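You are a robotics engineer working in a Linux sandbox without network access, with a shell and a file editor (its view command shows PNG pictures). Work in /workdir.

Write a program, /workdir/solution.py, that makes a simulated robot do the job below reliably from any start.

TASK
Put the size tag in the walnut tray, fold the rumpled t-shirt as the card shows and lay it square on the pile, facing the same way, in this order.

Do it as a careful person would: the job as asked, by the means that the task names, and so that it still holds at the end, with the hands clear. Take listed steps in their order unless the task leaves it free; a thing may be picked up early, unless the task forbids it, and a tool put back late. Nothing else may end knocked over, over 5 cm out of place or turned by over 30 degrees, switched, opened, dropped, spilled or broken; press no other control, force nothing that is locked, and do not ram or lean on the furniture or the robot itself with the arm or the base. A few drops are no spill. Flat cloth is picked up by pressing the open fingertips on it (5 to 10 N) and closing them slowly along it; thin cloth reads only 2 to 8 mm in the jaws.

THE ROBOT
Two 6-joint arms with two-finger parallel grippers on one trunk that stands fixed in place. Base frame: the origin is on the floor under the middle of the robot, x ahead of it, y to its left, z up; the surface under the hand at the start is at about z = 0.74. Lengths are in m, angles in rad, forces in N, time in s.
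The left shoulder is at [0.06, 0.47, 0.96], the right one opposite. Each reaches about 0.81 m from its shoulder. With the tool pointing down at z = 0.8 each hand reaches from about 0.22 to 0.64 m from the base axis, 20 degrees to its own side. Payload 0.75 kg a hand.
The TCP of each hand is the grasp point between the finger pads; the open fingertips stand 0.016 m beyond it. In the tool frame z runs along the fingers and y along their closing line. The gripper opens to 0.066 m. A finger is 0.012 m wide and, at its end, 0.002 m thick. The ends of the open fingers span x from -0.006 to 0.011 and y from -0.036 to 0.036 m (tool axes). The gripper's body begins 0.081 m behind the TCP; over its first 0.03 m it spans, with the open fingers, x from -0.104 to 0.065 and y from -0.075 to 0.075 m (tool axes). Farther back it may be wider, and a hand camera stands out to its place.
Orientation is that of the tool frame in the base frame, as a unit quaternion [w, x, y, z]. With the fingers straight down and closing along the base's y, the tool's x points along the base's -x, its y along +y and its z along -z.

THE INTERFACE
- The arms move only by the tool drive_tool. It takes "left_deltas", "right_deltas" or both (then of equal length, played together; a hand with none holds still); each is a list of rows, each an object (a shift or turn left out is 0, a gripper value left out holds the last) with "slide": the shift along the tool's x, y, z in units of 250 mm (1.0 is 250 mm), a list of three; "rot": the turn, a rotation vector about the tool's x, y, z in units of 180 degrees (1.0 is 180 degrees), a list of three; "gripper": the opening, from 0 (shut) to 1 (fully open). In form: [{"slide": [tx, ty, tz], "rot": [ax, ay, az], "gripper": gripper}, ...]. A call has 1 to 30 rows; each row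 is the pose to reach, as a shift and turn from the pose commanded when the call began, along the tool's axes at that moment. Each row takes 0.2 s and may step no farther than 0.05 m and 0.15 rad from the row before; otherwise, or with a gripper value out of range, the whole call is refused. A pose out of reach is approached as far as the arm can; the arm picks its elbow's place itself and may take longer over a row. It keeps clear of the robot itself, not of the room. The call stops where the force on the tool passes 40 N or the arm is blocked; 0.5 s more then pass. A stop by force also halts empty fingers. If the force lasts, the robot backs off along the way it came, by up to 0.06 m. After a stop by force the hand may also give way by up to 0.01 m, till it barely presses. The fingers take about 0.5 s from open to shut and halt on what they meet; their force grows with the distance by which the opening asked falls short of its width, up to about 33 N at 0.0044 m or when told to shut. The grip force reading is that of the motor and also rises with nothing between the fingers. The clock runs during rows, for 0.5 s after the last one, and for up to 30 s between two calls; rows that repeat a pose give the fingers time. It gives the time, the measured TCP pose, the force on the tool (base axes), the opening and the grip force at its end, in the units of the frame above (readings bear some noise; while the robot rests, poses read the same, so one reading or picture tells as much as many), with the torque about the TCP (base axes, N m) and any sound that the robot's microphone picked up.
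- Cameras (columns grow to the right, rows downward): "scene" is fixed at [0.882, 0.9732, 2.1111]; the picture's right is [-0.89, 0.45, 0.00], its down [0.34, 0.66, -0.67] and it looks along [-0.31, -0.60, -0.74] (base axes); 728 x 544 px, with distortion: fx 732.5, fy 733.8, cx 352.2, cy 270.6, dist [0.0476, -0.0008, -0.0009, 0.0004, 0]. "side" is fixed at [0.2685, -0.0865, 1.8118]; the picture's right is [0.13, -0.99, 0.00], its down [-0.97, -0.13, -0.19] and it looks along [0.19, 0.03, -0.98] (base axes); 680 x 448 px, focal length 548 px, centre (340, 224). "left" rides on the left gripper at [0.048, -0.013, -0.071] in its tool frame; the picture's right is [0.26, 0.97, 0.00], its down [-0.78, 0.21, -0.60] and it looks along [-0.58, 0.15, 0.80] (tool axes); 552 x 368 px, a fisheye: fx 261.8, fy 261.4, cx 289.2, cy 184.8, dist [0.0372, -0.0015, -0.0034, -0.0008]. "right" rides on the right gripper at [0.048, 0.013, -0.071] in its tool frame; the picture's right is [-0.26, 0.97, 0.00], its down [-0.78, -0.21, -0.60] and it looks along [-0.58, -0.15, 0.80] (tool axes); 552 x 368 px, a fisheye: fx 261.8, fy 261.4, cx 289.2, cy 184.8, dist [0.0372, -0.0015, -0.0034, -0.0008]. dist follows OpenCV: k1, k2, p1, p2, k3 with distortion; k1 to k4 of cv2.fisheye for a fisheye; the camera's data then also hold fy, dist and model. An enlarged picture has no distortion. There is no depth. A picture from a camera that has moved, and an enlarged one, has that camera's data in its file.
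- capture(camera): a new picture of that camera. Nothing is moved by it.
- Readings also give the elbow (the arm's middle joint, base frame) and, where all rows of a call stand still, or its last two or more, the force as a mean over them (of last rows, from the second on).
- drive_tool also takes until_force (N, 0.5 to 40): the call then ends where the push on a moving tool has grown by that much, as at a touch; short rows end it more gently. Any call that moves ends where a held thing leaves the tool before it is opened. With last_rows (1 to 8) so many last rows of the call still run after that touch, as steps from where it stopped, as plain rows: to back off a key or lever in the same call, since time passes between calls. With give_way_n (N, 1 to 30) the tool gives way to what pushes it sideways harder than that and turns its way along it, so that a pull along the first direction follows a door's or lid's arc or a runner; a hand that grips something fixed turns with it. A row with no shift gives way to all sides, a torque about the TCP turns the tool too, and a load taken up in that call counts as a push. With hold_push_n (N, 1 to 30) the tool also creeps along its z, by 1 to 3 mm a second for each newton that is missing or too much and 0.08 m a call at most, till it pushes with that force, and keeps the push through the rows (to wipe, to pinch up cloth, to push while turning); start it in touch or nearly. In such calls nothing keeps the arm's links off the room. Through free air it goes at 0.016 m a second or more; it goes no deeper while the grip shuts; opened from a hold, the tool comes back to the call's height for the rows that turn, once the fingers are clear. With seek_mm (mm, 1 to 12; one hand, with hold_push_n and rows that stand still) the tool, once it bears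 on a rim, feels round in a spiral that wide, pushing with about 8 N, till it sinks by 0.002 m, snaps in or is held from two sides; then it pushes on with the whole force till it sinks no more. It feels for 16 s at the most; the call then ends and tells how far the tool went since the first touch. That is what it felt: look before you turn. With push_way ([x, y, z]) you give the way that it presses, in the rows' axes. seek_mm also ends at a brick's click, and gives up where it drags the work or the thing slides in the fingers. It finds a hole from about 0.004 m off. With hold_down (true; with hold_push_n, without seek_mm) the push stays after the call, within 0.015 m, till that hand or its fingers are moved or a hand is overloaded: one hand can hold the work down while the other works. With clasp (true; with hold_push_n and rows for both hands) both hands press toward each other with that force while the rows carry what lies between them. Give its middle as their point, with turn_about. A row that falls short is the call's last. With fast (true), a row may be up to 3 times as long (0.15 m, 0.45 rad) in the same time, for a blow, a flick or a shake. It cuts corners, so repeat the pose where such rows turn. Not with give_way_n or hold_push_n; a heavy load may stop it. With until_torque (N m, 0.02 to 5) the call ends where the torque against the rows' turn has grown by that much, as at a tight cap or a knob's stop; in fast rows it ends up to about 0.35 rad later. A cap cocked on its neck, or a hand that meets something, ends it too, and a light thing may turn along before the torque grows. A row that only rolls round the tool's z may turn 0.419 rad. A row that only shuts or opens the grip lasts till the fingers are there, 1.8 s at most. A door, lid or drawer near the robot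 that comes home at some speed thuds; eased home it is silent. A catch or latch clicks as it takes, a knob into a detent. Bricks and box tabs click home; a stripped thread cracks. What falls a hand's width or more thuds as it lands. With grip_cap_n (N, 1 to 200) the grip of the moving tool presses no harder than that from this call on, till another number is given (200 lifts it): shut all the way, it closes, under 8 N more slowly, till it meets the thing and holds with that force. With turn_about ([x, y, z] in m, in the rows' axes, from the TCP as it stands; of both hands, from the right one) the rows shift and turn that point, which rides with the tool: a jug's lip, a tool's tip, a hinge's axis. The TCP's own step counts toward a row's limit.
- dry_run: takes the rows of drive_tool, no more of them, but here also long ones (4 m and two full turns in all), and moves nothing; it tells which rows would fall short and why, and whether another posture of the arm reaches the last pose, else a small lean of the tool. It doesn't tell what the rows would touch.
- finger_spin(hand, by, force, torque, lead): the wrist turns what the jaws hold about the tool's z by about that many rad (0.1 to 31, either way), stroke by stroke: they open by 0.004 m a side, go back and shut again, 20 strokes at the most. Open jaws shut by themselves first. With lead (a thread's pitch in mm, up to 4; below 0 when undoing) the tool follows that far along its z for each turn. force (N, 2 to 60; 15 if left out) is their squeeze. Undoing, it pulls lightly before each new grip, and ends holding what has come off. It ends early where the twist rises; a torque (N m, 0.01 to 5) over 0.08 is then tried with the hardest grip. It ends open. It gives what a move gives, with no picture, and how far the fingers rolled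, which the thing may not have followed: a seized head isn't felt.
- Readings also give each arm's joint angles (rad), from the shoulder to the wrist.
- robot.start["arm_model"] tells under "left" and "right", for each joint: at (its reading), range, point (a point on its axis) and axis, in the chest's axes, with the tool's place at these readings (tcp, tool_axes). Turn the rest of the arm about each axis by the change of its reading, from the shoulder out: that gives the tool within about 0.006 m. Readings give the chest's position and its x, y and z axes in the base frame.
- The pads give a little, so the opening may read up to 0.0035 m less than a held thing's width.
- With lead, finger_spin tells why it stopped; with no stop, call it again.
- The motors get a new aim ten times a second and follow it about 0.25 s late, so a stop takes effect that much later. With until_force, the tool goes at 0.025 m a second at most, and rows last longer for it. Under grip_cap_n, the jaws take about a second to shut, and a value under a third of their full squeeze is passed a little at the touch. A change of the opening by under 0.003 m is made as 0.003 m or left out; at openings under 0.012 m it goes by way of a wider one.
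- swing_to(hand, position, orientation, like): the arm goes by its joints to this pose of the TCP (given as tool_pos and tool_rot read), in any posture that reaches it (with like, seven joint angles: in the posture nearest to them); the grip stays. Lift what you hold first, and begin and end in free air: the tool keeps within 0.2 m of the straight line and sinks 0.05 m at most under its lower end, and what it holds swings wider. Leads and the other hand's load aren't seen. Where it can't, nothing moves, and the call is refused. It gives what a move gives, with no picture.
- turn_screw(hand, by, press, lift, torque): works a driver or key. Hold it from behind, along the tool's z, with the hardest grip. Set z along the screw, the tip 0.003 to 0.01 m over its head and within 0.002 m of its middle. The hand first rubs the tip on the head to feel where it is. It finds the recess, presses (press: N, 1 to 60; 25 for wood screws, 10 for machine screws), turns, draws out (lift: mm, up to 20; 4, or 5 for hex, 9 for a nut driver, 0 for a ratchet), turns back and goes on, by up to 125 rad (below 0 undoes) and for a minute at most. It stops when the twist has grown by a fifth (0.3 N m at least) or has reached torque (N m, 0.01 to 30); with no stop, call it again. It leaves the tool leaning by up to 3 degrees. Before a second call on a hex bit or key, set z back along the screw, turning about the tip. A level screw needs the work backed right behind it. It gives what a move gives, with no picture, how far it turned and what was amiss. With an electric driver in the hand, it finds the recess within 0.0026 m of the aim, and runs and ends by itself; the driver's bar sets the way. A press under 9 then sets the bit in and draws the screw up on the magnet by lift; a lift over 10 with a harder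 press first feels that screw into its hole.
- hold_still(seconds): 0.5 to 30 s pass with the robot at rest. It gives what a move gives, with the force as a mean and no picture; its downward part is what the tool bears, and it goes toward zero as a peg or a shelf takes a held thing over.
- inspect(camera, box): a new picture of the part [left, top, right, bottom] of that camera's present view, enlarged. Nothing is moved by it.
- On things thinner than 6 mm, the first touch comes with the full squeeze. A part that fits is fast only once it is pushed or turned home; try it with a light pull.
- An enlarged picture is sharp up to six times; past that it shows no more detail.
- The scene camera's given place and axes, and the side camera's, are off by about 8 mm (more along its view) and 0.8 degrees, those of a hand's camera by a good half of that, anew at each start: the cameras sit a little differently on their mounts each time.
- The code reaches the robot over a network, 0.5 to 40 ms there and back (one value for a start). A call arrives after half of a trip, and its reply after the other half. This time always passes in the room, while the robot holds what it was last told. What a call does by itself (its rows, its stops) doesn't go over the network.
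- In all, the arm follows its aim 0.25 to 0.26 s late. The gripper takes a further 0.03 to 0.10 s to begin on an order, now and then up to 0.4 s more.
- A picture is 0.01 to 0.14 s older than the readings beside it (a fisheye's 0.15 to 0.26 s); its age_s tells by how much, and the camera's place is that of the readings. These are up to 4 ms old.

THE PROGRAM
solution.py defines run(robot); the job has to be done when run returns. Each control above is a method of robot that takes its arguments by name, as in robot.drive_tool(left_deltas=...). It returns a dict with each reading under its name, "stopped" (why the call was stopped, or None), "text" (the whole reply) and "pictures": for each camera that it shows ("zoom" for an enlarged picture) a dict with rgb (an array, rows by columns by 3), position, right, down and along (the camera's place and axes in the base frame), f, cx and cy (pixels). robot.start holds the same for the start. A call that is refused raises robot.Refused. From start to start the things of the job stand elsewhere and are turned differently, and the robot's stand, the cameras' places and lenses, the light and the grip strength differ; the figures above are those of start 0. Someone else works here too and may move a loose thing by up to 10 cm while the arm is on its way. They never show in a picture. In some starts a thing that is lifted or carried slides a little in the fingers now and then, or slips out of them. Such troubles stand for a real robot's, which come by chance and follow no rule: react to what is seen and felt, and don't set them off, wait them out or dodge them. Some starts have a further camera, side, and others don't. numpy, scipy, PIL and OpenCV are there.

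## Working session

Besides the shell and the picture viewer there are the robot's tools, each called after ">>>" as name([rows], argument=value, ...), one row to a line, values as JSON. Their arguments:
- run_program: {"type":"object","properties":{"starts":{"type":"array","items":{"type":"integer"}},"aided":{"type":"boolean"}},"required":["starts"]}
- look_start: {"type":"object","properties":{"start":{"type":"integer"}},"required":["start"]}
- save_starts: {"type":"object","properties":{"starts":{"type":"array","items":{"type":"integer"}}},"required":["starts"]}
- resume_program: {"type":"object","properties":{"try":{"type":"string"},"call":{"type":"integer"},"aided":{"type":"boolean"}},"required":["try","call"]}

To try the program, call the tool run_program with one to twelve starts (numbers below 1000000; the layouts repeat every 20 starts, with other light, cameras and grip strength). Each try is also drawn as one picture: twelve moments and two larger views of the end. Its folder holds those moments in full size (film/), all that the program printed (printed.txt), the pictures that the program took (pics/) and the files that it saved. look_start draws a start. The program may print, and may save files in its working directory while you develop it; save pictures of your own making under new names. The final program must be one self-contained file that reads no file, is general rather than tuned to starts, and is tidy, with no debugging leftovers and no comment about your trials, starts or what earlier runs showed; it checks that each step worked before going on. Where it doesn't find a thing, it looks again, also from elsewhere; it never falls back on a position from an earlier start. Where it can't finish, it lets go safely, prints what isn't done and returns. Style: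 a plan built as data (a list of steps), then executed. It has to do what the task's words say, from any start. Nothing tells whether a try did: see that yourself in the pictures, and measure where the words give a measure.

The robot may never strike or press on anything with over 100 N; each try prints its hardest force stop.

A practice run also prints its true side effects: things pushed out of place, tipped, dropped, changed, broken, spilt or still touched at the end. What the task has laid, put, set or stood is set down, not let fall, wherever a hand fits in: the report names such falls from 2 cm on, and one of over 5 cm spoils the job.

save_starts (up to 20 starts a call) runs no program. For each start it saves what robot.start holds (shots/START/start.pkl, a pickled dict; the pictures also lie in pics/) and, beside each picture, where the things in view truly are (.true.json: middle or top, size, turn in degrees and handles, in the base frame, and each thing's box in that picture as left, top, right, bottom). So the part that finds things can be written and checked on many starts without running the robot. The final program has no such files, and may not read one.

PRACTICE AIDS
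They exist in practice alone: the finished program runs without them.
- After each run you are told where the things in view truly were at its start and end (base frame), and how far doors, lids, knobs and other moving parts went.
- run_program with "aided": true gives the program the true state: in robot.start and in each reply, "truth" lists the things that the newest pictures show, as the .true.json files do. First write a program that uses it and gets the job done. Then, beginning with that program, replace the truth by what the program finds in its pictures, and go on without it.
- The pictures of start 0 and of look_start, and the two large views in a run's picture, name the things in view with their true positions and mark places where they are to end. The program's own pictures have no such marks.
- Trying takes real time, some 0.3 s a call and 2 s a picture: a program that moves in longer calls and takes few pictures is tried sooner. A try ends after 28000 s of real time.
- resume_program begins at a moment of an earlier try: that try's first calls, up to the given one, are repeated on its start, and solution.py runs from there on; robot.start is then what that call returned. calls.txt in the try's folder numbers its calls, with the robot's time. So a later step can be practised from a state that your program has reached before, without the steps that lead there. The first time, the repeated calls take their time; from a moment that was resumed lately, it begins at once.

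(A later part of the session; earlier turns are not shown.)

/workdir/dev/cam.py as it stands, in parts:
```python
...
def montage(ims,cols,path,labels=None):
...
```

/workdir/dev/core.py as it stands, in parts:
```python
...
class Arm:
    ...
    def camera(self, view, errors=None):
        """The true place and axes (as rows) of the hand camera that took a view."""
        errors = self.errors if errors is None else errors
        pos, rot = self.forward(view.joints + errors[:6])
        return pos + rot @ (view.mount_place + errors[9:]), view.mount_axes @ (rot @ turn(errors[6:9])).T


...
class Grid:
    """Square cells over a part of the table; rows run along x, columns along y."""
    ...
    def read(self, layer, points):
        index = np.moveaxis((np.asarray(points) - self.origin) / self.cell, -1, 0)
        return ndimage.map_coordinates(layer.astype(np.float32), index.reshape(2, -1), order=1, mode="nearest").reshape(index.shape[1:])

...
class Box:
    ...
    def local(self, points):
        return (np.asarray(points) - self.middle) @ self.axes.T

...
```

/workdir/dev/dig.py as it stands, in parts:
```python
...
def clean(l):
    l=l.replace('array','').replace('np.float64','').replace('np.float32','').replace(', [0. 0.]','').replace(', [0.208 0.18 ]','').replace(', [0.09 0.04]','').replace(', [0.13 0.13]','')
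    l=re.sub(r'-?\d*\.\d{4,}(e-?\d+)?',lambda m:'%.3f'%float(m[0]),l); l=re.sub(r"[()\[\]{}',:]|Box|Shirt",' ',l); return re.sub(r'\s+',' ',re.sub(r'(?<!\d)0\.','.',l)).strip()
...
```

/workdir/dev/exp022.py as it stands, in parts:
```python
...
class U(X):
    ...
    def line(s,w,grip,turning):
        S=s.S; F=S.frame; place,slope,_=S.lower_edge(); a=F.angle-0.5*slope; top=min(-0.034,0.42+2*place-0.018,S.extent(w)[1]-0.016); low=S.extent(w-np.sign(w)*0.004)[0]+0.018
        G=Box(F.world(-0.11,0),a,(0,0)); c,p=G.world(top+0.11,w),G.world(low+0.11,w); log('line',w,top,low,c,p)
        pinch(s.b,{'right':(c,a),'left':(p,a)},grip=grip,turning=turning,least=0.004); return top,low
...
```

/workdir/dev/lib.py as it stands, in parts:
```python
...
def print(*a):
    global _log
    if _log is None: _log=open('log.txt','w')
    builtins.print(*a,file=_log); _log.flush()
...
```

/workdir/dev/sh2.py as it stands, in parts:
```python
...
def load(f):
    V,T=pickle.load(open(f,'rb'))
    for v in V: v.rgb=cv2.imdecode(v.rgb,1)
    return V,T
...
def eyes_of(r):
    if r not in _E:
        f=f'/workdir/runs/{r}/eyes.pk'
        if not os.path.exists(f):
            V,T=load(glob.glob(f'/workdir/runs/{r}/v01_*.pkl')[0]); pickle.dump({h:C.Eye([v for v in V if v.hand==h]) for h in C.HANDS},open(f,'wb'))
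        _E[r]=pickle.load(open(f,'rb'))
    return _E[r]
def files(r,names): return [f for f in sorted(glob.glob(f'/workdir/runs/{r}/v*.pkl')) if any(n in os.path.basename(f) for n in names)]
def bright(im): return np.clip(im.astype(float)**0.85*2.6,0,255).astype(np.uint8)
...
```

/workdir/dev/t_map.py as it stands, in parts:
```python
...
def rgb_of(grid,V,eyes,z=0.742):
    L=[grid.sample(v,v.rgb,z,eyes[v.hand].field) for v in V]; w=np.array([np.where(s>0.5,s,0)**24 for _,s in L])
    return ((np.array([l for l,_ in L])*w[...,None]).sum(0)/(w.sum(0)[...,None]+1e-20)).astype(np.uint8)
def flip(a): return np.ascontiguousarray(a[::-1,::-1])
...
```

View /workdir/v/a.png

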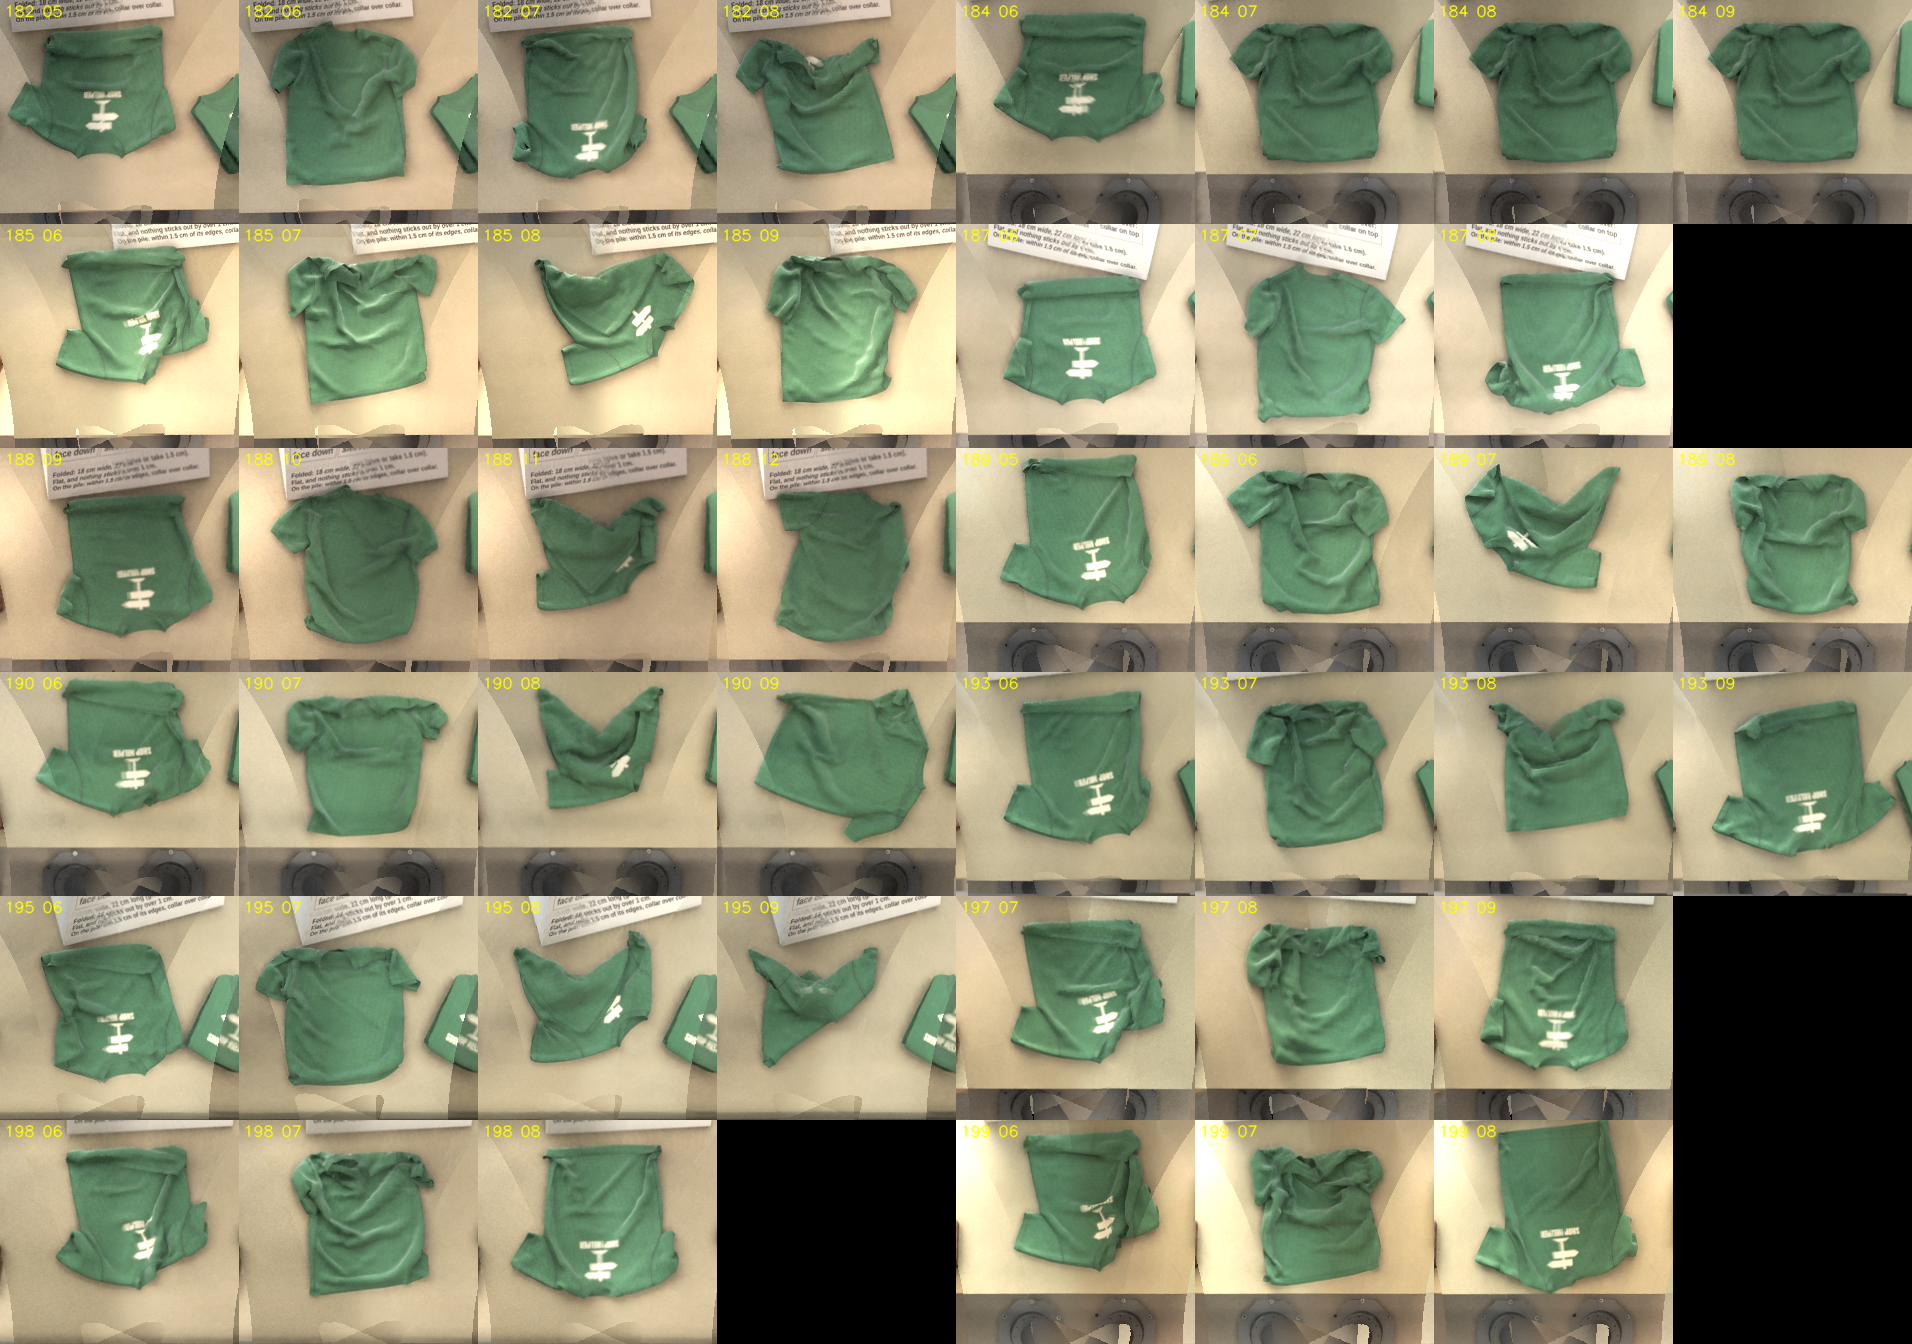

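```bash
cd /workdir/dev; cat > brief.sh <<'E'
python3 dig.py "$@" | sed -E 's/lifted True [^d]*//g; s/ T top [.0-9]*//g; s/v([0-9]+)_[a-z]+/v\1/g; s/shirt \./\./g; s/None None//g; s/<STOPPED drive_tool [0-9.]* stopped in (row [0-9]+) \((.)[a-z]* hand\)[^>]*>/<\2 \1>/g; s/skim //g'
E
bash brief.sh 028 hem,side,lay 182 184 185 187 193 197 198 199 | grep -v PRINT | cut -c1-230; python3 pushstat.py 028 | sort -k6,6n -k3,3 | cut -c1-130; bash brief.sh 028 pile 197 | cut -c1-400
```

```text
028_start182 
 hem@222 p2.3/1.7 p3.2 d2.3/3.2 .95 .02 .344 .017 -172.8 -.205 .030 .001 -10 0 -2 -3 -7 v10 OK 
 side@252 seam -.1 -.034 -.190 p6.3/8.4 d6.3/4.6 .94 .03 .354 .028 -86.6 -.206 .072 .002 -1 20 27 28 29 v11 OK 
 lay@338 .95 .02 .351 .028 -87.5 -.206 .060 .001 1 21 26 27 28 v15 along -.090 .093 seam .088 -.034 -.181 p6.3/6.3 d4.4/4.4 laid .95 .02 .493 -.117 -6.4 narrow -.009 .004 -3.098 .007 v16 OK
028_start184 
 hem@237 p3.2/2.4 d3.2/2.4 .93 .08 .373 -.000 -178.8 -.214 .062 .002 4 7 1 -1 -16 v23 OK 
 side@263 seam -.1 -.034 -.200 p5.6/5.6 d4.8/4.8 .92 .02 .399 .024 -84.8 -.226 -.03 .005 -5 6 1 -1 -23 v24 OK 
 lay@350 .92 .05 .396 .023 -86.6 -.226 -.044 .004 -1 7 1 -4 -23 v28 along -.110 .107 seam .088 -.051 -.205 p3.2/6.4 p4.8 d4.4/4.4 laid .93 .05 .521 -.119 -7.3 narrow .014 .007 -2.444 .018 v29 OK
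028_start185 
 hem@246 p2.6/2.7 d2.6/2.6 .94 .03 .324 .001 -176.9 -.203 .009 .003 -6 -2 4 6 8 v11 OK 
 side@271 seam -.1 -.034 -.188 p6.6/3.5 p3.5 p2.4 d5.8/2.2 .91 .09 .333 .030 -94.5 -.233 -.266 .004 -17 6 -2 -12 -22 v12 FAIL 
 hem@429 p2.2/2.6 d2.2/2.6 .94 .06 .331 -.010 179.6 -.209 .018 .002 -8 -17 -37 -40 -44 v17 OK 
 side@492 seam -.1 -.040 -.181 p5.1/3.7 p3.0 p3.0 d4.6/2.9 .92 .08 .359 .030 -89.0 -.230 -.130 .004 -11 -12 -20 -28 -38 v19 OK CRASH Traceback most recent call last File "/workdir/dev/bench.py" line 32 in bench C.run S.r ~~~~~^^^^
028_start187 
 hem@186 p3.7/2.2 d3.4/1.9 .89 .08 .340 -.009 -178.4 -.191 .027 .002 -1 13 1 -4 -10 v09 OK 
 side@213 seam -.1 -.034 -.181 p5.0/6.2 d4.7/4.7 .91 .07 .349 .026 -88.0 -.203 -.022 .003 0 7 8 6 6 v10 OK 
 lay@319 .92 .03 .348 .027 -88.6 -.203 -.031 .002 2 10 7 6 4 v15 along -.097 .098 seam .088 -.034 -.183 p3.7/4.7 p4.3 d3.7/4.0 laid .92 .02 .489 -.117 -15.1 narrow -.01 .029 4.052 .010 v16 FAIL .22 .09  v18
028_start193 
 hem@266 p3.7/3.4 d3.1/3.4 .94 .05 .331 -.006 179.8 -.209 -.010 .001 -4 4 -1 -7 -13 v12 OK 
 side@292 seam -.1 -.034 -.191 p6.5/5.8 d5.4/5.4 .94 .03 .353 .028 -90.1 -.215 -.045 .003 1 6 0 -2 -4 v13 OK 
 lay@361 .94 .03 .350 .03 -91.1 -.215 -.052 .003 2 4 -5 -5 -10 v16 along -.104 .102 seam .088 -.034 -.197 p6.8/6.5 d5.4/5.4 laid .95 .03 .503 -.126 -13.5 narrow .007 .008 -.078 .009 v17 OK
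028_start197 
 hem@205 p2.5/3.2 d2.5/2.9 .94 .07 .335 -.014 -177.1 -.200 .064 .002 15 15 3 0 -5 v10 OK 
 side@230 seam -.1 -.034 -.187 p4.0/5.4 d4.0/4.3 .94 .07 .373 .036 -80.8 -.209 -.042 .006 20 5 20 19 2 v11 OK 
 lay@318 .94 .08 .372 .038 -81.7 -.209 -.044 .005 21 4 18 17 0 v15 along -.098 .099 seam .088 -.034 -.185 p3.6/6.8 p3.6 p6.5 d2.9/6.5 laid .95 .01 .495 -.137 -22.9 narrow -.008 .017 7.996 .016 v16 OK
028_start198 
 hem@194 p2.3/3.1 d2.3/3.1 .94 .06 .322 -.009 -176.8 -.203 .028 .001 -8 2 -3 -6 -11 v09 OK 
 side@219 seam -.1 -.034 -.188 p6.6/3.1 p2.7 p3.5 d5.5/3.5 .94 .05 .366 .037 -87.3 -.208 .023 .003 8 24 24 23 20 v10 OK 
 lay@319 .94 .04 .364 .038 -88.1 -.208 .015 .002 8 23 21 20 17 v14 along -.092 .095 seam .088 -.034 -.188 p4.7/5.5 d3.9/4.7 laid .95 .04 .511 -.135 -13.0 narrow .001 .005 -2.160 .017 v15 OK
028_start199 
 hem@205 p4.1/3.4 d3.1/3.6 .95 .03 .373 -.011 -177.2 -.204 .011 .001 12 14 16 15 12 v09 OK 
 side@231 seam -.1 -.034 -.188 p7.4/4.1 d4.9/4.0 .95 .04 .405 .043 -82.7 -.206 -.017 .001 19 26 24 22 19 v10 OK 
 lay@326 .95 .03 .405 .043 -83.3 -.205 -.021 .001 19 24 22 20 18 v14 along -.091 .093 seam .088 -.034 -.189 p4.9/7.7 d4.0/4.0 laid .96 .03 .500 -.118 -6.2 narrow -.001 .007 -5.502 .012 v15 OK
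028 199 pile r f 0 len 0.10 spin    0 err   -2    4    2 shear  -7  -4 dz -4 stops 0
028 182 fetch r f 1 len 0.22 spin  -46 err   -3    3    4 shear   2 -18 dz 7 stops 0
028 184 fetch r f 1 len 0.12 spin  -16 err    0    5    3 shear  -2 -15 dz 0 stops 0
028 187 fetch r f 1 len 0.29 spin  -42 err   11   -5    3 shear  -3 -16 dz 4 stops 0
028 190 fetch r f 1 len 0.07 spin  -11 err   -5    0    3 shear  -5  -5 dz -2 stops 0
028 193 fetch r f 1 len 0.25 spin  -36 err   -7    8    4 shear  -1 -23 dz 7 stops 0
028 197 fetch r f 1 len 0.26 spin  -10 err    2    1    2 shear   0  -6 dz -1 stops 0
028 198 fetch r f 1 len 0.27 spin   -6 err    6   -1    2 shear   0 -10 dz 0 stops 0
028 199 fetch r f 1 len 0.13 spin  -21 err   -6    7    4 shear  -4  -9 dz 0 stops 0
028 187 fetch r f 2 len 0.01 spin   -3 err   -7   -2    2 shear  -0   1 dz 2 stops 0
028 198 fetch r f 2 len 0.10 spin   16 err   -2    3    2 shear   0  -4 dz 2 stops 0
028 182 fetch r f 3 len 0.04 spin   -0 err    0   -1    1 shear   0   0 dz -1 stops 0
028 182 pile r f 3 len 0.19 spin   34 err   13    3   -1 shear   1  17 dz -6 stops 0
028 184 pile r f 3 len 0.13 spin   21 err   -3   13   -1 shear   2  25 dz 3 stops 0
028 187 pile r f 3 len 0.30 spin   38 err   13    7    0 shear  -1  18 dz 1 stops 1
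028 190 pile r f 3 len 0.04 spin    0 err    0   -8   -2 shear   1   3 dz -3 stops 0
028 193 pile r f 3 len 0.26 spin   32 err    1    2   -2 shear   4  21 dz 6 stops 0
028 197 pile r f 3 len 0.04 spin    0 err    7   32    1 shear  -1  -1 dz 15 stops 1
028 197 pile r f 3 len 0.04 spin    0 err    8   30    2 shear  -3   1 dz 15 stops 2
028 197 pile r f 3 len 0.04 spin   -0 err    7   33    2 shear  -2  -1 dz 15 stops 1
028 197 pile r f 3 len 0.19 spin    0 err    0   31    1 shear  19  74 dz 14 stops 1
028 198 pile r f 3 len 0.10 spin  -16 err   -7   -3   -1 shear   1  11 dz -3 stops 0
028 199 pile r f 3 len 0.16 spin  -14 err    6   -8    2 shear  -1  -9 dz 0 stops 0
028 199 pile r f 3 len 0.29 spin   10 err  -13  145   11 shear   2  28 dz 13 stops 1
028 184 pile r f 4 len 0.20 spin  -15 err    8    8   10 shear  -4  -4 dz -1 stops 0
028 187 pile r f 4 len 0.03 spin   -0 err   -1   -4    2 shear  -1   0 dz 1 stops 0
028 190 pile r f 4 len 0.26 spin    5 err  -11   17    0 shear -21  19 dz 15 stops 1
028 197 pile r f 4 len 0.19 spin    0 err  -70  106    1 shear  -1   1 dz 5 stops 3
028 198 pile r f 4 len 0.24 spin    3 err  -11   -5   -2 shear  -3   4 dz 1 stops 0
028 184 fetch r f 5 len 0.19 spin    4 err   -8    0    4 shear   5   3 dz 3 stops 0
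028 187 fetch r f 5 len 0.07 spin   -0 err   22   -1    2 shear  10  -3 dz 11 stops 0
028 190 fetch r f 5 len 0.24 spin    2 err    2   -1   -1 shear  -1   1 dz 1 stops 0
028 197 fetch r f 5 len 0.13 spin    3 err   -2   -1    3 shear   0  -5 dz 2 stops 0
028 199 fetch r f 5 len 0.19 spin    1 err   -7    0    5 shear   2  -3 dz 1 stops 0
028_start197 
 pile@385 push right .407 -.115 -14.9 3 .358 -.298 -.260 4 .484 -.461 -.223 22 10 2 3 22 22 <r row 3> pushed .007 .036 .014 .035 .047 .043 4.5 4.3 4.6 pile .358 -.267 -14.0 .95 v18 T .369 -.26 .771 -107.0 .398 -.198 .75 -105.0 FAIL 
 pile@409 push right .358 -.267 -14.0 3 .349 -.306 -.243 4 .484 -.461 -.223 22 22 22 <r row 2> <r row 6> pushed .011 .066 .015 .024 .056 .070 -3.0 -3.4 1.9 pile .357 -.276 -11.8 .95 v19 T .368 -.27 .771 -104.0 .394 -.207 .75 -102.0 FAIL 
 pile@432 push right .357 -.276 -11.8 3 .349 -.315 -.205 4 .484 -.461 -.223 22 22 <r row 2> pushed .010 .069 .015 .002 .058 .071 2.1 3.3 8.5 pile .356 -.283 -10.8 .95 v20 T .367 -.276 .771 -103.0 .392 -.214 .75 -101.0 FAIL 
 pile@453 push right .356 -.283 -10.8 3 .349 -.322 -.189 4 .484 -.462 -.223 22 22 <r row 3> pushed .009 .069 .015 .007 .053 .073 -2.1 -2.8 3.2 pile .356 -.289 -9.3 .95 v21 T .366 -.282 .771 -102.0 .389 -.221 .75 -100.0 FAIL 
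 pile@473 push right .356 -.289 -9.3 4 .491 -.423 -.162 3 .484 -.461 -.223 18 15 12 <r row 2> 12 <r row 3> <r row 7> pushed -.096 .120 .005 .080 .049 .068 2.2 1.6 3.4 pile .421 -.317 -7.9 .95 v22 T .431 -.309 .771 -100.0 .453 -.247 .75 -98.0 FAIL
```

```bash
cd /workdir/dev; bash brief.sh 026 spread,hem,side 140 142 144 145 148 149 150 151 156 157 158 159 | cut -c1-190 | awk '/^026/{n=0} n++<6'
```

```text
026_start140 
 spread@97 .15 .03  v05 p4.6/3.7 d3.7/3.5 .94 .04 .339 -.077 -167.2 -.374 .127 .002 -9 -8 -30 -42 -51 v06 OK 
 hem@130 p0.0/2.5 p3.3 d3.4/2.5 .95 .04 .336 .009 178.2 -.206 .005 .002 15 14 1 -11 -22 v07 OK 
 side@166 seam -.1 -.034 -.186 p4.3/5.8 d3.9/5.5 .92 .04 .358 .014 -89.5 -.205 -.021 .002 6 21 14 9 4 v08 OK
026_start142 
 spread@129 .18 .06  v07 p4.8/4.0 d4.8/3.6 .92 .12 .375 .072 175.8 -.326 -.131 .002 -2 -1 -6 -14 -26 v08 OK 
 hem@160 p4.0/3.2 d2.4/3.2 .91 .07 .346 .021 -172.8 -.198 .039 .002 18 26 18 11 -3 v09 OK 
 side@184 seam -.1 -.034 -.180 p4.4/4.8 d4.0/3.6 .90 .14 .370 .037 -83.2 -.216 -.084 .007 22 39 39 11 -5 v10 OK
026_start144 
 spread@94 .37 .95  v05 p3.4/3.9 d3.2/3.7 .94 .05 .389 .021 176.3 -.333 -.085 .002 1 -1 -8 -17 -29 v06 OK 
 hem@131 p2.4/3.1 d2.4/2.7 .94 .05 .359 -.008 -177.9 -.202 .016 .001 17 22 19 16 12 v07 OK 
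 side@156 seam -.1 -.034 -.185 p6.7/6.0 d4.2/5.0 .94 .04 .387 .022 -87.6 -.208 .009 .002 7 18 14 13 9 v08 OK
026_start145 
 spread@83 .58 .80  v05 p3.5/7.7 d3.4/2.9 .92 .03 .339 -.082 -166.3 -.351 .237 .003 -6 -13 -33 -38 -41 v06 OK 
 hem@124 p3.2/3.5 d3.2/3.4 .94 .05 .322 -.007 -178.1 -.208 .016 .001 0 1 1 0 -2 v07 OK 
 side@147 seam -.1 -.034 -.192 p4.8/4.6 d4.3/4.3 .93 .04 .355 .031 -85.7 -.21 .028 .002 -2 3 5 5 4 v08 OK
026_start148 
 spread@374 .24 .14  v36 p5.4/6.4 d2.2/3.5 .94 .07 .268 -.041 -173.8 -.368 -.005 .001 -8 -5 -9 -21 -44 v37 OK 
 hem@411 p2.6/3.2 d2.6/3.5 .95 .05 .333 -.008 -173.8 -.196 .027 .002 11 22 10 3 -6 v38 OK 
 side@435 seam -.1 -.034 -.179 p7.7/8.6 d7.0/7.0 .94 .05 .361 .032 -82.8 -.197 .011 .003 25 37 39 38 38 v39 OK
026_start149 
 spread@74 .25 .08  v04 p3.1/3.4 d2.5/3.1 .94 .04 .355 -.066 -168.4 -.364 .230 .002 -4 -2 -10 -25 -45 v05 OK 
 hem@102 p2.5/2.8 d2.2/2.8 .94 .03 .360 -.005 -176.4 -.207 .010 .001 -2 3 -6 -15 -29 v06 OK 
 side@126 seam -.1 -.034 -.193 p7.0/3.9 p3.6 p3.9 d4.5/3.6 .90 .04 .383 .020 -89.7 -.218 -.004 .005 -12 0 -6 -17 -17 v07 OK
026_start150 
 spread@96 .19 .07  v05 p1.8/3.9 d1.8/3.2 .93 .06 .382 -.075 -166.4 -.342 .118 .002 -8 -18 -46 -47 -49 v06 OK 
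 hem@133 p3.5/3.2 d3.5/1.8 .94 .03 .360 .002 -179.5 -.206 .018 .002 7 16 -1 -5 -7 v07 OK 
 side@157 seam -.1 -.034 -.190 p4.1/6.0 d3.5/5.1 .94 .05 .378 .019 -91.1 -.213 .039 .002 1 20 6 -4 -3 v08 OK
026_start151 
 spread@80 .48 .99  v04 p3.6/3.2 d2.0/3.1 .95 .06 .321 -.038 -174.3 -.370 .058 .002 -7 -3 -7 -15 -28 v05 OK 
 hem@123 p2.4/3.2 d2.4/3.2 .95 .04 .330 -.002 -177.3 -.198 .021 .002 21 25 21 17 8 v06 OK 
 side@146 seam -.1 -.034 -.181 p4.3/3.7 p5.3 d3.9/4.4 .95 .03 .365 .038 -85.5 -.199 -.021 .002 23 32 33 31 30 v07 OK
026_start156 
 spread@96 .17 .03  v05 p2.0/7.1 d2.0/6.5 .92 .04 .336 -.060 -169.3 -.320 .097 .002 -7 -24 -35 -35 -36 v06 OK 
 hem@137 p3.1/3.4 d3.1/3.1 .91 .04 .326 .015 177.3 -.193 -.104 .005 0 -2 -12 -21 -27 v07 OK 
 side@161 seam -.1 -.034 -.179 p3.4/3.1 p6.1/3.4 p3.1 d5.1/3.1 .90 .09 .348 .026 -87.2 -.211 -.111 .005 -13 1 -7 -16 -25 v08 OK
026_start157 
 spread@83 .20 .05  v05 p3.7/6.7 d3.4/6.1 .85 .18 .382 -.071 -165.8 -.325 .255 .001 -14 -14 -35 -34 -36 v06 OK 
 hem@122 p2.4/4.0 d2.2/4.0 .90 .07 .314 .008 177.0 -.206 -.150 .007 -5 -1 -10 -27 -32 v07 OK 
 side@146 seam -.1 -.034 -.179 p7.0/3.4 p4.2 d6.1/3.9 .91 .08 .340 .036 -92.9 -.222 -.278 .004 -12 4 -8 -19 -28 v08 FAIL 
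 spread@191 p2.5/2.5 d2.2/2.2 .93 .05 .253 .003 178.2 -.409 -.080 .015 -6 -19 -31 -44 -67 v09 FAIL 
 spread@229 p2.9/3.4 d2.5/2.5 .25 .14  v10 PRINT After trying to spread the shirt the shirt s print doesn t show. FAIL 
026_start158 
 spread@98 .50 1.00  v05 p2.4/4.3 d2.4/4.3 .95 .06 .315 -.054 -169.2 -.362 .135 .004 -8 -7 -12 -31 -48 v06 OK 
 hem@134 p3.8/4.1 d3.5/3.8 .94 .08 .339 .005 178.5 -.205 -.056 .002 13 15 13 10 8 v07 OK 
 side@158 seam -.1 -.034 -.180 p8.4/6.2 d6.2/4.9 .94 .04 .348 .029 -87.7 -.207 -.028 .002 6 15 8 5 2 v08 OK
026_start159 
 spread@94 .19 .03  v05 p3.2/4.3 d2.3/4.0 .92 .04 .381 -.093 -165.9 -.347 .272 .002 -6 -18 -38 -45 -47 v06 OK 
 hem@130 p2.3/2.2 d2.3/2.2 .94 .05 .359 -.002 -175.1 -.206 -.022 .007 3 6 -8 -14 -20 v07 OK 
 side@153 seam -.1 -.034 -.194 p6.1/5.9 d4.5/4.7 .94 .03 .385 .026 -89.9 -.215 -.068 .004 0 6 -7 -17 -23 v08 OK
```

```bash
cd /workdir/dev; cat > heapv.py <<'E'
from sh2 import *
import re
ims=[];lab=[]
for a in sys.argv[1:]:
    run,k=a.split(':'); r=f'{run}_start{k}'; f=files(r,['spread'])[0]; V,T=load(f); c=np.array(T['shirt']['centre'][:2])
    g=C.Grid((c[0]-0.13,c[0]+0.09),(c[1]-0.13,c[1]+0.14),0.0007); E=eyes_of(r)
    V=sorted(V,key=lambda v:np.linalg.norm(v.arm.camera(v)[0][:2]-c+[0.06,0]))[:1]
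    im=np.ascontiguousarray(bright(flip(rgb_of(g,V,E,0.745))))
    def px(p): return (int((g.xy[0,-1,1]-p[1])/0.0007),int((g.xy[-1,0,0]-p[0])/0.0007))
    L=open(f'/workdir/runs/{r}/log.txt').read().split('\n'); l=[x for x in L if x.startswith('corners')][0]
    for m in re.finditer(r'array\(\[([^\]]*)\]\), (-?[\d.]+)',l):
        p=np.array([float(x) for x in m[1].split(',')]); ang=float(m[2]); d=0.018*C.way(ang+np.pi/2); cv2.line(im,px(p-d),px(p+d),(255,255,0),1)
    for p in T['shirt']['own_corners'][:2]: cv2.circle(im,px(p),4,(255,0,0),1)
    s=[x for x in L if x.startswith('see shirt')][1]; e=re.search(r'array\(\[([^\]]*)\]',s.split('|')[0]); pl,sl=[float(x) for x in e[1].split(',')[:2]]
    ims.append(im); lab.append(f'{k} L{pl-0.14*sl:.3f} R{pl+0.14*sl:.3f}')
montage(ims,4,'/workdir/v/a.png',lab)
E
python3 heapv.py 028:182 028:184 028:187 028:188 028:189 028:193 028:195 028:185 028:190 028:197 028:198 028:199
```

```text
(no output)
```

View /workdir/v/a.png

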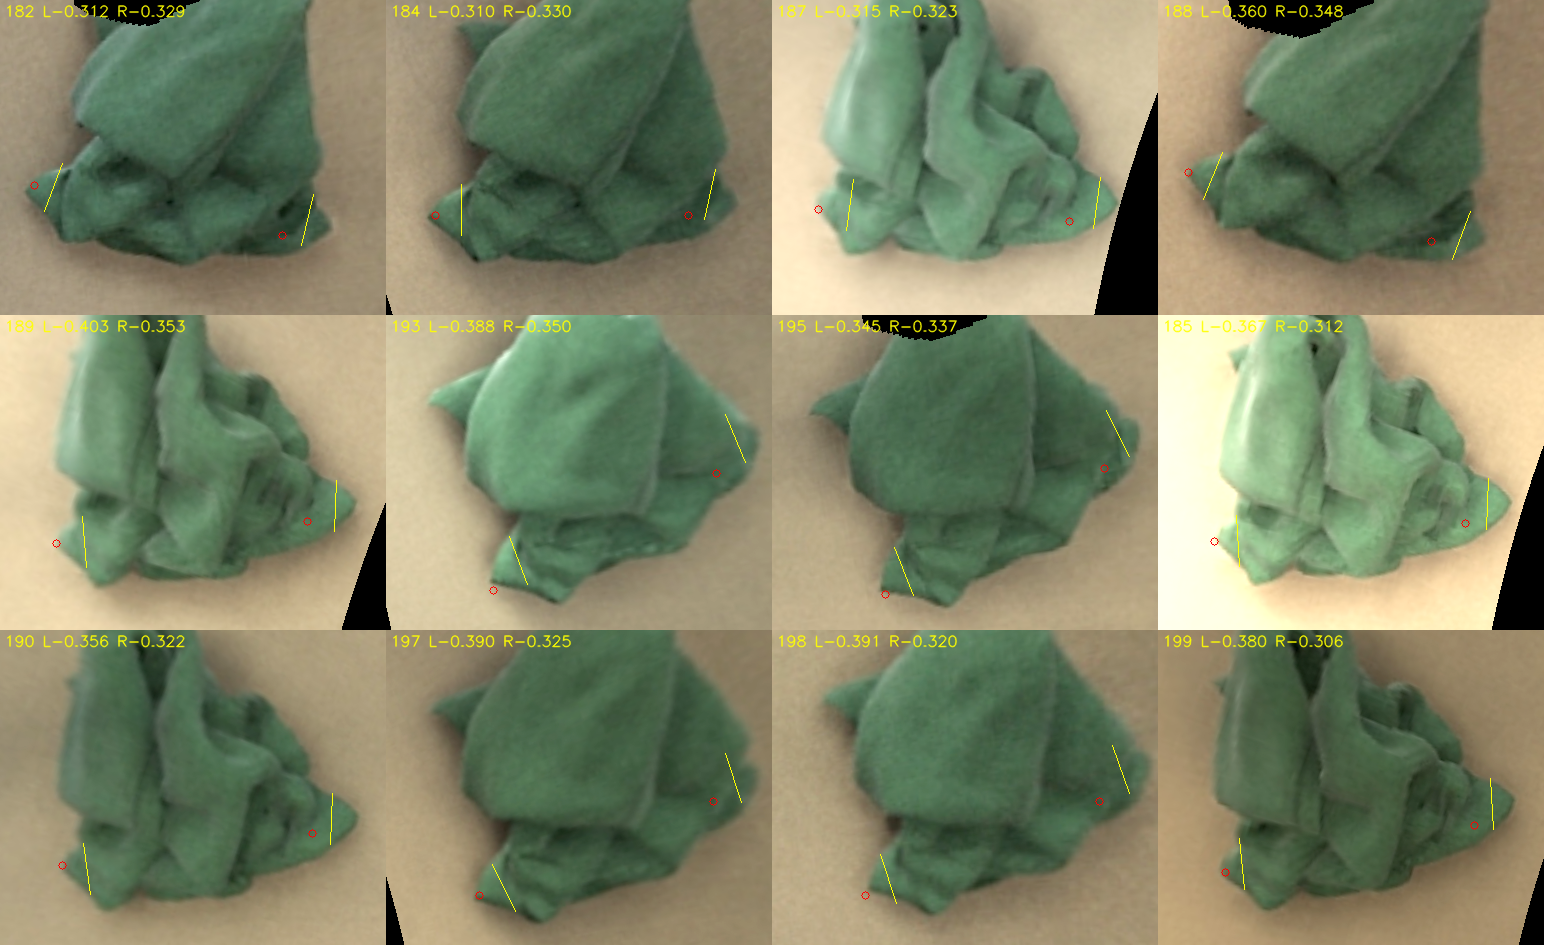

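```bash
cd /workdir/dev; cat > hemstat.py <<'E'
import re,glob,sys,numpy as np,core as C
from dig import clean
for r in sys.argv[1:]:
  for d in sorted(glob.glob(f'/workdir/runs/{r}_start*')):
    st=None; hem=None; P=[]
    for l in open(d+'/log.txt'):
        if l.startswith('step'): st=l.split()[1]; P=[]
        if l.startswith('pinch'): P.append({h[0]:round(float(v)*1000,1) for h,v in re.findall(r"'(\w+)': \(([\d.]+),",l)})
        if l.startswith('see shirt') and 'None' not in l.split('|')[0] and 'narrow' not in l:
            v=[float(x) for x in re.findall(r'-?\d*\.\d+|-?\d+',clean(l.split('|')[0]).split(' v')[0])]
            own=np.array(eval(re.search(r'own (\[\[.*?\]\])',l)[1]))[:,:2]; F=C.Box(v[2:4],np.radians(v[4])); loc=F.local(own[:2]); loc=loc[np.argsort(loc[:,1])]
            if st=='hem': hem=(v,loc)
            if st=='side' and hem:
                print(d[14:].replace('_start',' '),'hem %4.0f sl %5.2f'%(hem[0][5]*1e3,hem[0][6]),'corners',(hem[1]*1e3).round().astype(int).ravel(),'R',[p['r'] for p in P if 'r' in p],'L',[p['l'] for p in P if 'l' in p],'-> %4.0f sl %5.2f'%(v[5]*1e3,v[6]),(loc*1e3).round().astype(int).ravel())
E
python3 hemstat.py 025 026 027 028 | sort -t'[' -k2,2n | cut -c1-170
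```

```text
027 179 hem -206 sl  0.02 corners [-100 -159  -17  135] R [2.9, 4.8] L [6.7] -> -226 sl -0.12 [-183   -2 -161  122]
028 189 hem -206 sl  0.00 corners [ -95 -149  -81  149] R [3.2, 3.2, 3.2] L [6.1] -> -231 sl -0.34 [-145   11 -178  185]
027 177 hem -222 sl  0.07 corners [ -94 -127 -121  114] R [4.4] L [6.4] -> -234 sl -0.02 [-62 -46 -66  73]
026 156 hem -193 sl -0.10 corners [ -91 -101 -197  132] R [3.1, 3.4, 3.1] L [3.4, 6.1] -> -211 sl -0.11 [-100   56 -138  181]
027 168 hem -207 sl -0.01 corners [ -78 -119  -99  125] R [3.8, 4.8] L [6.0] -> -227 sl -0.22 [-143   40 -138  196]
026 149 hem -207 sl  0.01 corners [ -77 -112  -46  139] R [3.9, 3.6, 3.9] L [7.0] -> -218 sl -0.00 [-81 -72 -26 115]
027 171 hem -201 sl  0.07 corners [ -72 -142   18  129] R [4.4] L [4.0] -> -211 sl -0.01 [-36 -53 -12 120]
028 185 hem -203 sl  0.01 corners [ -72 -122   -3  142] R [3.5, 3.5, 2.4] L [6.6] -> -233 sl -0.27 [-187   46 -163  192]
026 157 hem -206 sl -0.15 corners [ -71  -77 -242  131] R [3.4, 4.2] L [7.0] -> -222 sl -0.28 [ -69   37 -139  150]
027 177 hem -218 sl  0.08 corners [ -67 -158  -57  107] R [4.6] L [7.7] -> -231 sl -0.04 [-61  -3 -24  90]
028 185 hem -209 sl  0.02 corners [ -64 -160  -86  141] R [3.4, 3.8, 0.0] L [3.5, 8.6] -> -207 sl -0.08 [ -47 -132  -90  148]
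028 185 hem -209 sl  0.02 corners [ -64 -160  -86  141] R [3.7, 3.0, 3.0] L [5.1] -> -230 sl -0.13 [-124   48  -85  164]
025 139 hem -193 sl -0.05 corners [ -61 -160  -41  143] R [5.4] L [7.2] -> -198 sl  0.04 [-30 -22  23 158]
025 138 hem -206 sl -0.01 corners [ -60 -121  -24  148] R [4.8] L [4.0] -> -221 sl -0.12 [-64 -95 -46  68]
025 133 hem -203 sl -6.00 corners [ -59 -118  -52  126] R [3.9, 4.4] L [4.8] -> -210 sl -0.06 [-57 -87 -17 107]
026 150 hem -206 sl  0.02 corners [ -59 -149  -20  126] R [6.0] L [4.1] -> -213 sl  0.04 [-56 -38  -4 149]
028 182 hem -205 sl  0.03 corners [ -58 -163  -20  141] R [8.4] L [6.3] -> -206 sl  0.07 [-36 -50  34 123]
027 160 hem -201 sl -0.01 corners [ -57 -151  -24  109] R [4.2] L [3.4, 7.5] -> -217 sl -0.03 [-61  -9 -21  64]
028 195 hem -214 sl  0.02 corners [ -57 -153  -77  154] R [3.4, 3.0, 3.0] L [4.2] -> -235 sl -0.19 [-41 -28 -62  61]
027 162 hem -208 sl  0.01 corners [ -51 -144  -65  151] R [4.3] L [3.8, 3.2, 4.1] -> -223 sl  0.09 [-52 -31 -33  45]
026 148 hem -196 sl  0.03 corners [ -49 -128  -36  104] R [8.6] L [7.7] -> -197 sl  0.01 [-26 -71  34 134]
025 132 hem -207 sl  0.05 corners [ -45 -142  -28  139] R [6.1] L [5.0] -> -211 sl -0.01 [-30 -74  -2 140]
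028 184 hem -214 sl  0.06 corners [ -45 -120   -7  114] R [5.6] L [5.6] -> -226 sl -0.03 [-50 -77 -20  94]
027 165 hem -205 sl  0.05 corners [ -40 -156   -6  134] R [4.8] L [3.3, 4.8] -> -220 sl  0.02 [-27 -21  -7 144]
025 131 hem -204 sl  0.03 corners [ -39 -153   18  128] R [5.7] L [4.3] -> -208 sl  0.03 [-45 -77  -2 129]
026 157 hem -196 sl  0.08 corners [ -38 -141   -4  138] R [6.7] L [7.0] -> -209 sl  0.02 [-19 -58   4 162]
028 198 hem -203 sl  0.03 corners [ -33 -143  -46  146] R [3.1, 2.7, 3.5] L [6.6] -> -208 sl  0.02 [ -23 -103    8  127]
025 127 hem -204 sl  0.03 corners [ -32 -138   -3  141] R [6.2] L [4.8] -> -205 sl  0.00 [-36 -71  -7 161]
028 187 hem -191 sl  0.03 corners [ -29 -153  -42  131] R [6.2] L [5.0] -> -203 sl -0.02 [ -43 -102  -35  113]
026 145 hem -208 sl  0.02 corners [ -28 -158  -14  133] R [4.6] L [4.8] -> -210 sl  0.03 [-31 -37   4 150]
027 164 hem -205 sl -0.02 corners [ -24 -146  -71  101] R [5.5] L [5.5] -> -210 sl  0.03 [-33 -20  15 130]
027 172 hem -199 sl  0.01 corners [ -24 -149   11  140] R [6.1] L [6.7] -> -204 sl  0.01 [  1 -26  19 149]
025 123 hem -197 sl  0.00 corners [ -23 -158  -46  130] R [6.2] L [6.7] -> -199 sl -0.03 [-36 -44   4 167]
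026 158 hem -205 sl -0.06 corners [ -23 -143   -1  153] R [6.2] L [8.4] -> -207 sl -0.03 [-28 -90 -13 165]
027 178 hem -197 sl  0.04 corners [ -17 -148  -11  132] R [5.9] L [6.8] -> -200 sl  0.04 [ -6 -65  30 147]
028 193 hem -209 sl -0.01 corners [ -17 -146  -35  162] R [5.8] L [6.5] -> -215 sl -0.04 [-23 -85 -16 157]
028 188 hem -202 sl  0.09 corners [ -15 -175   25  132] R [4.0] L [6.1] -> -206 sl  0.04 [-24 -22  28 128]
025 130 hem -200 sl  0.02 corners [ -14 -138  -62  134] R [6.0] L [6.2] -> -201 sl  0.02 [ -8 -27  12 158]
026 159 hem -206 sl -0.02 corners [ -14 -155  -33  145] R [5.9] L [6.1] -> -215 sl -0.07 [-18 -35 -23 116]
028 197 hem -200 sl  0.06 corners [ -13 -113  -51  135] R [5.4] L [4.0] -> -209 sl -0.04 [-15 -49   3  89]
026 142 hem -198 sl  0.04 corners [ -11 -119  -14  113] R [4.8] L [4.4] -> -216 sl -0.08 [-11 -78 -15  36]
026 144 hem -202 sl  0.02 corners [ -11 -139   -2  140] R [6.0] L [6.7] -> -208 sl  0.01 [ -5 -84   3 149]
025 121 hem -205 sl -0.02 corners [  -9 -149    0  151] R [5.2] L [7.8] -> -204 sl -0.02 [-10 -63   8 160]
025 134 hem -205 sl -0.04 corners [  -8 -125  -46  171] R [5.3] L [4.8] -> -206 sl -0.10 [-13 -71 -18 147]
026 140 hem -206 sl  0.01 corners [  -3 -153  -40  133] R [5.8] L [4.3] -> -205 sl -0.02 [ -6 -51 -11 150]
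025 128 hem -195 sl  0.02 corners [   0 -171   11  140] R [6.4] L [6.3] -> -196 sl  0.04 [-19 -17  21 142]
027 176 hem -206 sl  0.01 corners [   3 -150  -30  141] R [5.5] L [6.0] -> -211 sl -0.02 [ -3 -53 -12 108]
028 199 hem -204 sl  0.01 corners [   5 -135   -2  163] R [4.1] L [7.4] -> -206 sl -0.02 [  11 -116   13  142]
026 151 hem -198 sl  0.02 corners [   7 -154   -9  129] R [3.7, 5.3] L [4.3] -> -199 sl -0.02 [ 13 -73  14 111]
025 124 hem -194 sl  0.06 corners [  11 -171  -26  128] R [5.9] L [5.6] -> -194 sl  0.04 [-10 -18  37 140]
027 170 hem -194 sl -0.01 corners [  14 -136  -27  144] R [6.4] L [6.9] -> -196 sl -0.02 [ -4 -40  20 166]
```

```bash
cd /workdir/dev; bash brief.sh 028 fetch,pile 182 184 187 190 193 197 198 199 | sed -E 's/pile \.[0-9]+ -?\.[0-9]+ -?[0-9.]+ \.9[0-9] v[0-9]+ T.*push/push/; s/ pile .*//' | cut -c1-200; grep -E "^push|^skim|STOP|note" ../runs/028_start197/log.txt | sed -n '15,26p' | cut -c1-420; grep -n "38[5-9]\.\|39[0-9]\.\|40[0-3]\." ../runs/028_start197/calls.txt | cut -c1-200 | head -20
```

```text
028_start182 
 fetch@292 pushed -.002 .004 -.001 .002 -.005 .003 4.2 4.2 -3.1
 fetch@318 push right .444 -.337 33.3 1 .405 -.116 -.23 17 5 5 11 9 7 pushed -.002 -.000 .007 -.002 -.004 .004 -4.3 -2.9 2.2
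 pile@389 push right .402 -.113 -9.5 3 .422 -.302 .420 24 9 -1 13 15 12 pushed .003 .005 -.006 .004 .009 .007 2.9 3.8 9.1
028_start184 
 fetch@298 pushed -.003 .001 .003 -.005 -.023 .003 8.6 2.4 -3.2
 fetch@329 push right .400 -.234 2.9 1 .407 -.116 -.23 19 10 9 8 8 8 pushed -.001 -.001 .000 .001 -.005 .004 -3.8 -3.2 1.4
 pile@414 push right .407 -.111 -9.7 3 .408 -.240 .194 4 .566 -.340 -.081 18 9 9 0 16 15 pushed -.006 .020 .003 .014 .025 .037 2.3 11.6 13.4
 pile@436 push right .405 -.227 9.8 4 .569 -.336 -.087 19 13 9 5 8 8 pushed -.003 .005 -.001 .010 -.001 .016 -5.6 -3.0 2.1
028_start187 
 fetch@250 pushed .021 -.006 .011 .003 .076 .004 21.5 .0 20.6
 fetch@276 push right .456 -.398 29.0 1 .405 -.116 -.23 16 3 9 10 10 9 pushed -.006 -.006 .004 -.002 -.016 -.013 -4.8 -4.4 4.1
 fetch@295 push right .416 -.121 -10.2 2 .404 -.119 -.225 18 2 2 7 23 6 pushed -.003 -.002 .003 .005 -.010 -.011 -.5 -1.3 1.5
 pile@383 push right .397 -.121 -11.0 3 .460 -.413 .474 13 5 4 11 12 16 <r row 4> pushed -.001 .005 .001 .005 -.006 .002 4.2 4.6 -3.9
 pile@412 push right .473 -.406 27.3 4 .503 -.410 .474 18 11 8 7 7 8 pushed -.006 -.001 .001 .009 -.016 .001 -6.1 -1.6 2.8
028_start190 
 fetch@494 pushed -.007 -.005 -.002 -.005 -.034 .001 4.5 -1.0 -1.2
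 fetch@522 push right .558 -.305 -18.7 5 .405 -.116 -.3 17 6 8 4 5 10 pushed -.004 -.007 .001 -.010 -.031 -.017 8.8 4.3 -3.2
 pile@570 push right .407 -.117 -17.8 3 .395 -.155 -.310 4 .545 -.372 -.246 15 4 6 7 19 8 pushed -.006 -.000 -.003 .007 -.018 -.017 9.4 12.9 1.7
 pile@594 push right .395 -.163 -19.3 4 .544 -.372 -.246 16 5 6 8 11 17 <r row 4> pushed -.015 .041 .015 .039 .034 .044 -9.1 10.9 18.3
028_start193 
 fetch@333 pushed -.001 -.000 .007 -.006 -.001 .002 -3.9 -2.4 1.7
 pile@412 push right .398 -.108 -13.6 3 .419 -.369 .328 10 19 15 1 0 7 pushed -.001 .009 .006 .002 .001 .011 2.7 7.9 2.5
028_start197 
 fetch@267 pushed -.001 -.003 .002 -.004 -.014 .003 7.9 -1.3 -2.6
 fetch@298 push right .388 -.373 -7.1 1 .405 -.116 -.3 18 13 8 6 9 7 pushed -.000 -.004 -.001 -.002 .001 -.006 -3.6 -3.4 1.5
 pile@385 push right .407 -.115 -14.9 3 .358 -.298 -.260 4 .484 -.461 -.223 22 10 2 3 22 22 <r row 3> pushed .007 .036 .014 .035 .047 .043 4.5 4.3 4.6
 pile@409 push right .358 -.267 -14.0 3 .349 -.306 -.243 4 .484 -.461 -.223 22 22 22 <r row 2> <r row 6> pushed .011 .066 .015 .024 .056 .070 -3.0 -3.4 1.9
 pile@432 push right .357 -.276 -11.8 3 .349 -.315 -.205 4 .484 -.461 -.223 22 22 <r row 2> pushed .010 .069 .015 .002 .058 .071 2.1 3.3 8.5
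 pile@453 push right .356 -.283 -10.8 3 .349 -.322 -.189 4 .484 -.462 -.223 22 22 <r row 3> pushed .009 .069 .015 .007 .053 .073 -2.1 -2.8 3.2
 pile@473 push right .356 -.289 -9.3 4 .491 -.423 -.162 3 .484 -.461 -.223 18 15 12 <r row 2> 12 <r row 3> <r row 7> pushed -.096 .120 .005 .080 .049 .068 2.2 1.6 3.4
028_start198 
 fetch@267 pushed -.003 .002 .002 -.008 -.022 .015 8.9 .0 -3.5
 fetch@299 push right .380 -.383 -11.5 1 .405 -.116 -.3 18 15 8 8 9 7 pushed -.002 -.002 .000 -.003 -.004 .005 -3.5 -3.0 .9
 pile@374 push right .411 -.117 -15.2 3 .372 -.209 -.545 4 .475 -.422 -.517 24 15 2 7 9 10 pushed -.003 .008 -.003 .020 -.001 -.003 5.9 8.2 2.4
 pile@397 push right .365 -.212 -32.5 4 .472 -.424 -.517 18 3 6 10 9 9 pushed -.004 .004 .001 -.002 -.008 -.001 4.1 2.3 -3.9
028_start199 
 fetch@276 pushed -.007 .001 -.000 -.007 -.032 .009 2.0 .4 -3.4
 fetch@304 push right .530 -.267 -18.3 5 .407 -.116 -.3 20 1 2 9 11 9 pushed -.003 -.002 .001 -.009 -.024 -.001 8.0 3.6 -3.3
 pile@382 push right .400 -.116 -11.7 3 .417 -.406 -.027 21 0 6 19 20 <r row 3> pushed -.036 .144 .013 .225 .114 .053 1.9 3.9 5.6
 pile@411 push right .404 -.261 9.9 0 .503 -.243 .173 3 .510 -.401 -.027 19 14 8 6 8 10 pushed -.006 -.003 -.004 .011 -.013 -.005 -4.4 -1.9 1.2
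 pile@432 push right .501 -.239 12.4 3 .510 -.401 -.027 16 2 5 10 10 10 pushed -.009 .004 -.000 .017 -.024 -.012 6.8 5.6 -2.7
skim 7
pushed [-0.0004 -0.0042 -0.0009 -0.0016  0.0009 -0.0059] [-3.6, -3.4, 1.5]
push right Box([ 0.4067 -0.1147], -14.9, [0.208 0.18 ]) [(3, array([ 0.3578, -0.2983, -0.2602])), (4, array([ 0.4844, -0.4614, -0.2229]))] goal Box([ 0.4843 -0.4614], -12.8, [0.208 0.18 ]) [ 0.4307 -0.0247  0.7644 -1.831  -0.018  -0.0676] [ 0.3832 -0.2031  0.7651 -1.831  -0.1081 -0.4059] 50
skim 22
skim 10
skim 2
skim 3
skim 22
skim 22
  STOPPED drive_tool 400.6 stopped in row 3 (right hand): the force on the tool passed its limit at 46 N (the readings are from after the stop); the commanded pose is now the measured one
pushed [0.0068 0.0364 0.0144 0.0348 0.0467 0.0431] [4.5, 4.3, 4.6]
push right Box([ 0.3584 -0.267 ], -14.0, [0.208 0.18 ]) [(3, array([ 0.3488, -0.3058, -0.2435])), (4, array([ 0.4843, -0.4614, -0.2229]))] goal Box([ 0.4843 -0.4614], -12.8, [0.208 0.18 ]) [ 0.3822 -0.1714  0.7651 -1.8143 -0.1013 -0.4076] [ 0.3725 -0.2102  0.7651 -1.8143 -0.1013 -0.4076] 2
232:232 385.0 s inspect
233:233 385.0 s inspect
234:234 391.0 s drive_tool
235:235 392.3 s drive_tool
236:236 393.4 s drive_tool
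237:237 394.2 s drive_tool
238:238 394.9 s drive_tool
239:239 395.8 s drive_tool
240:240 397.0 s drive_tool
241:241 398.1 s drive_tool
242:242 399.4 s drive_tool
243:243 400.6 s drive_tool
244:244 401.9 s drive_tool
```

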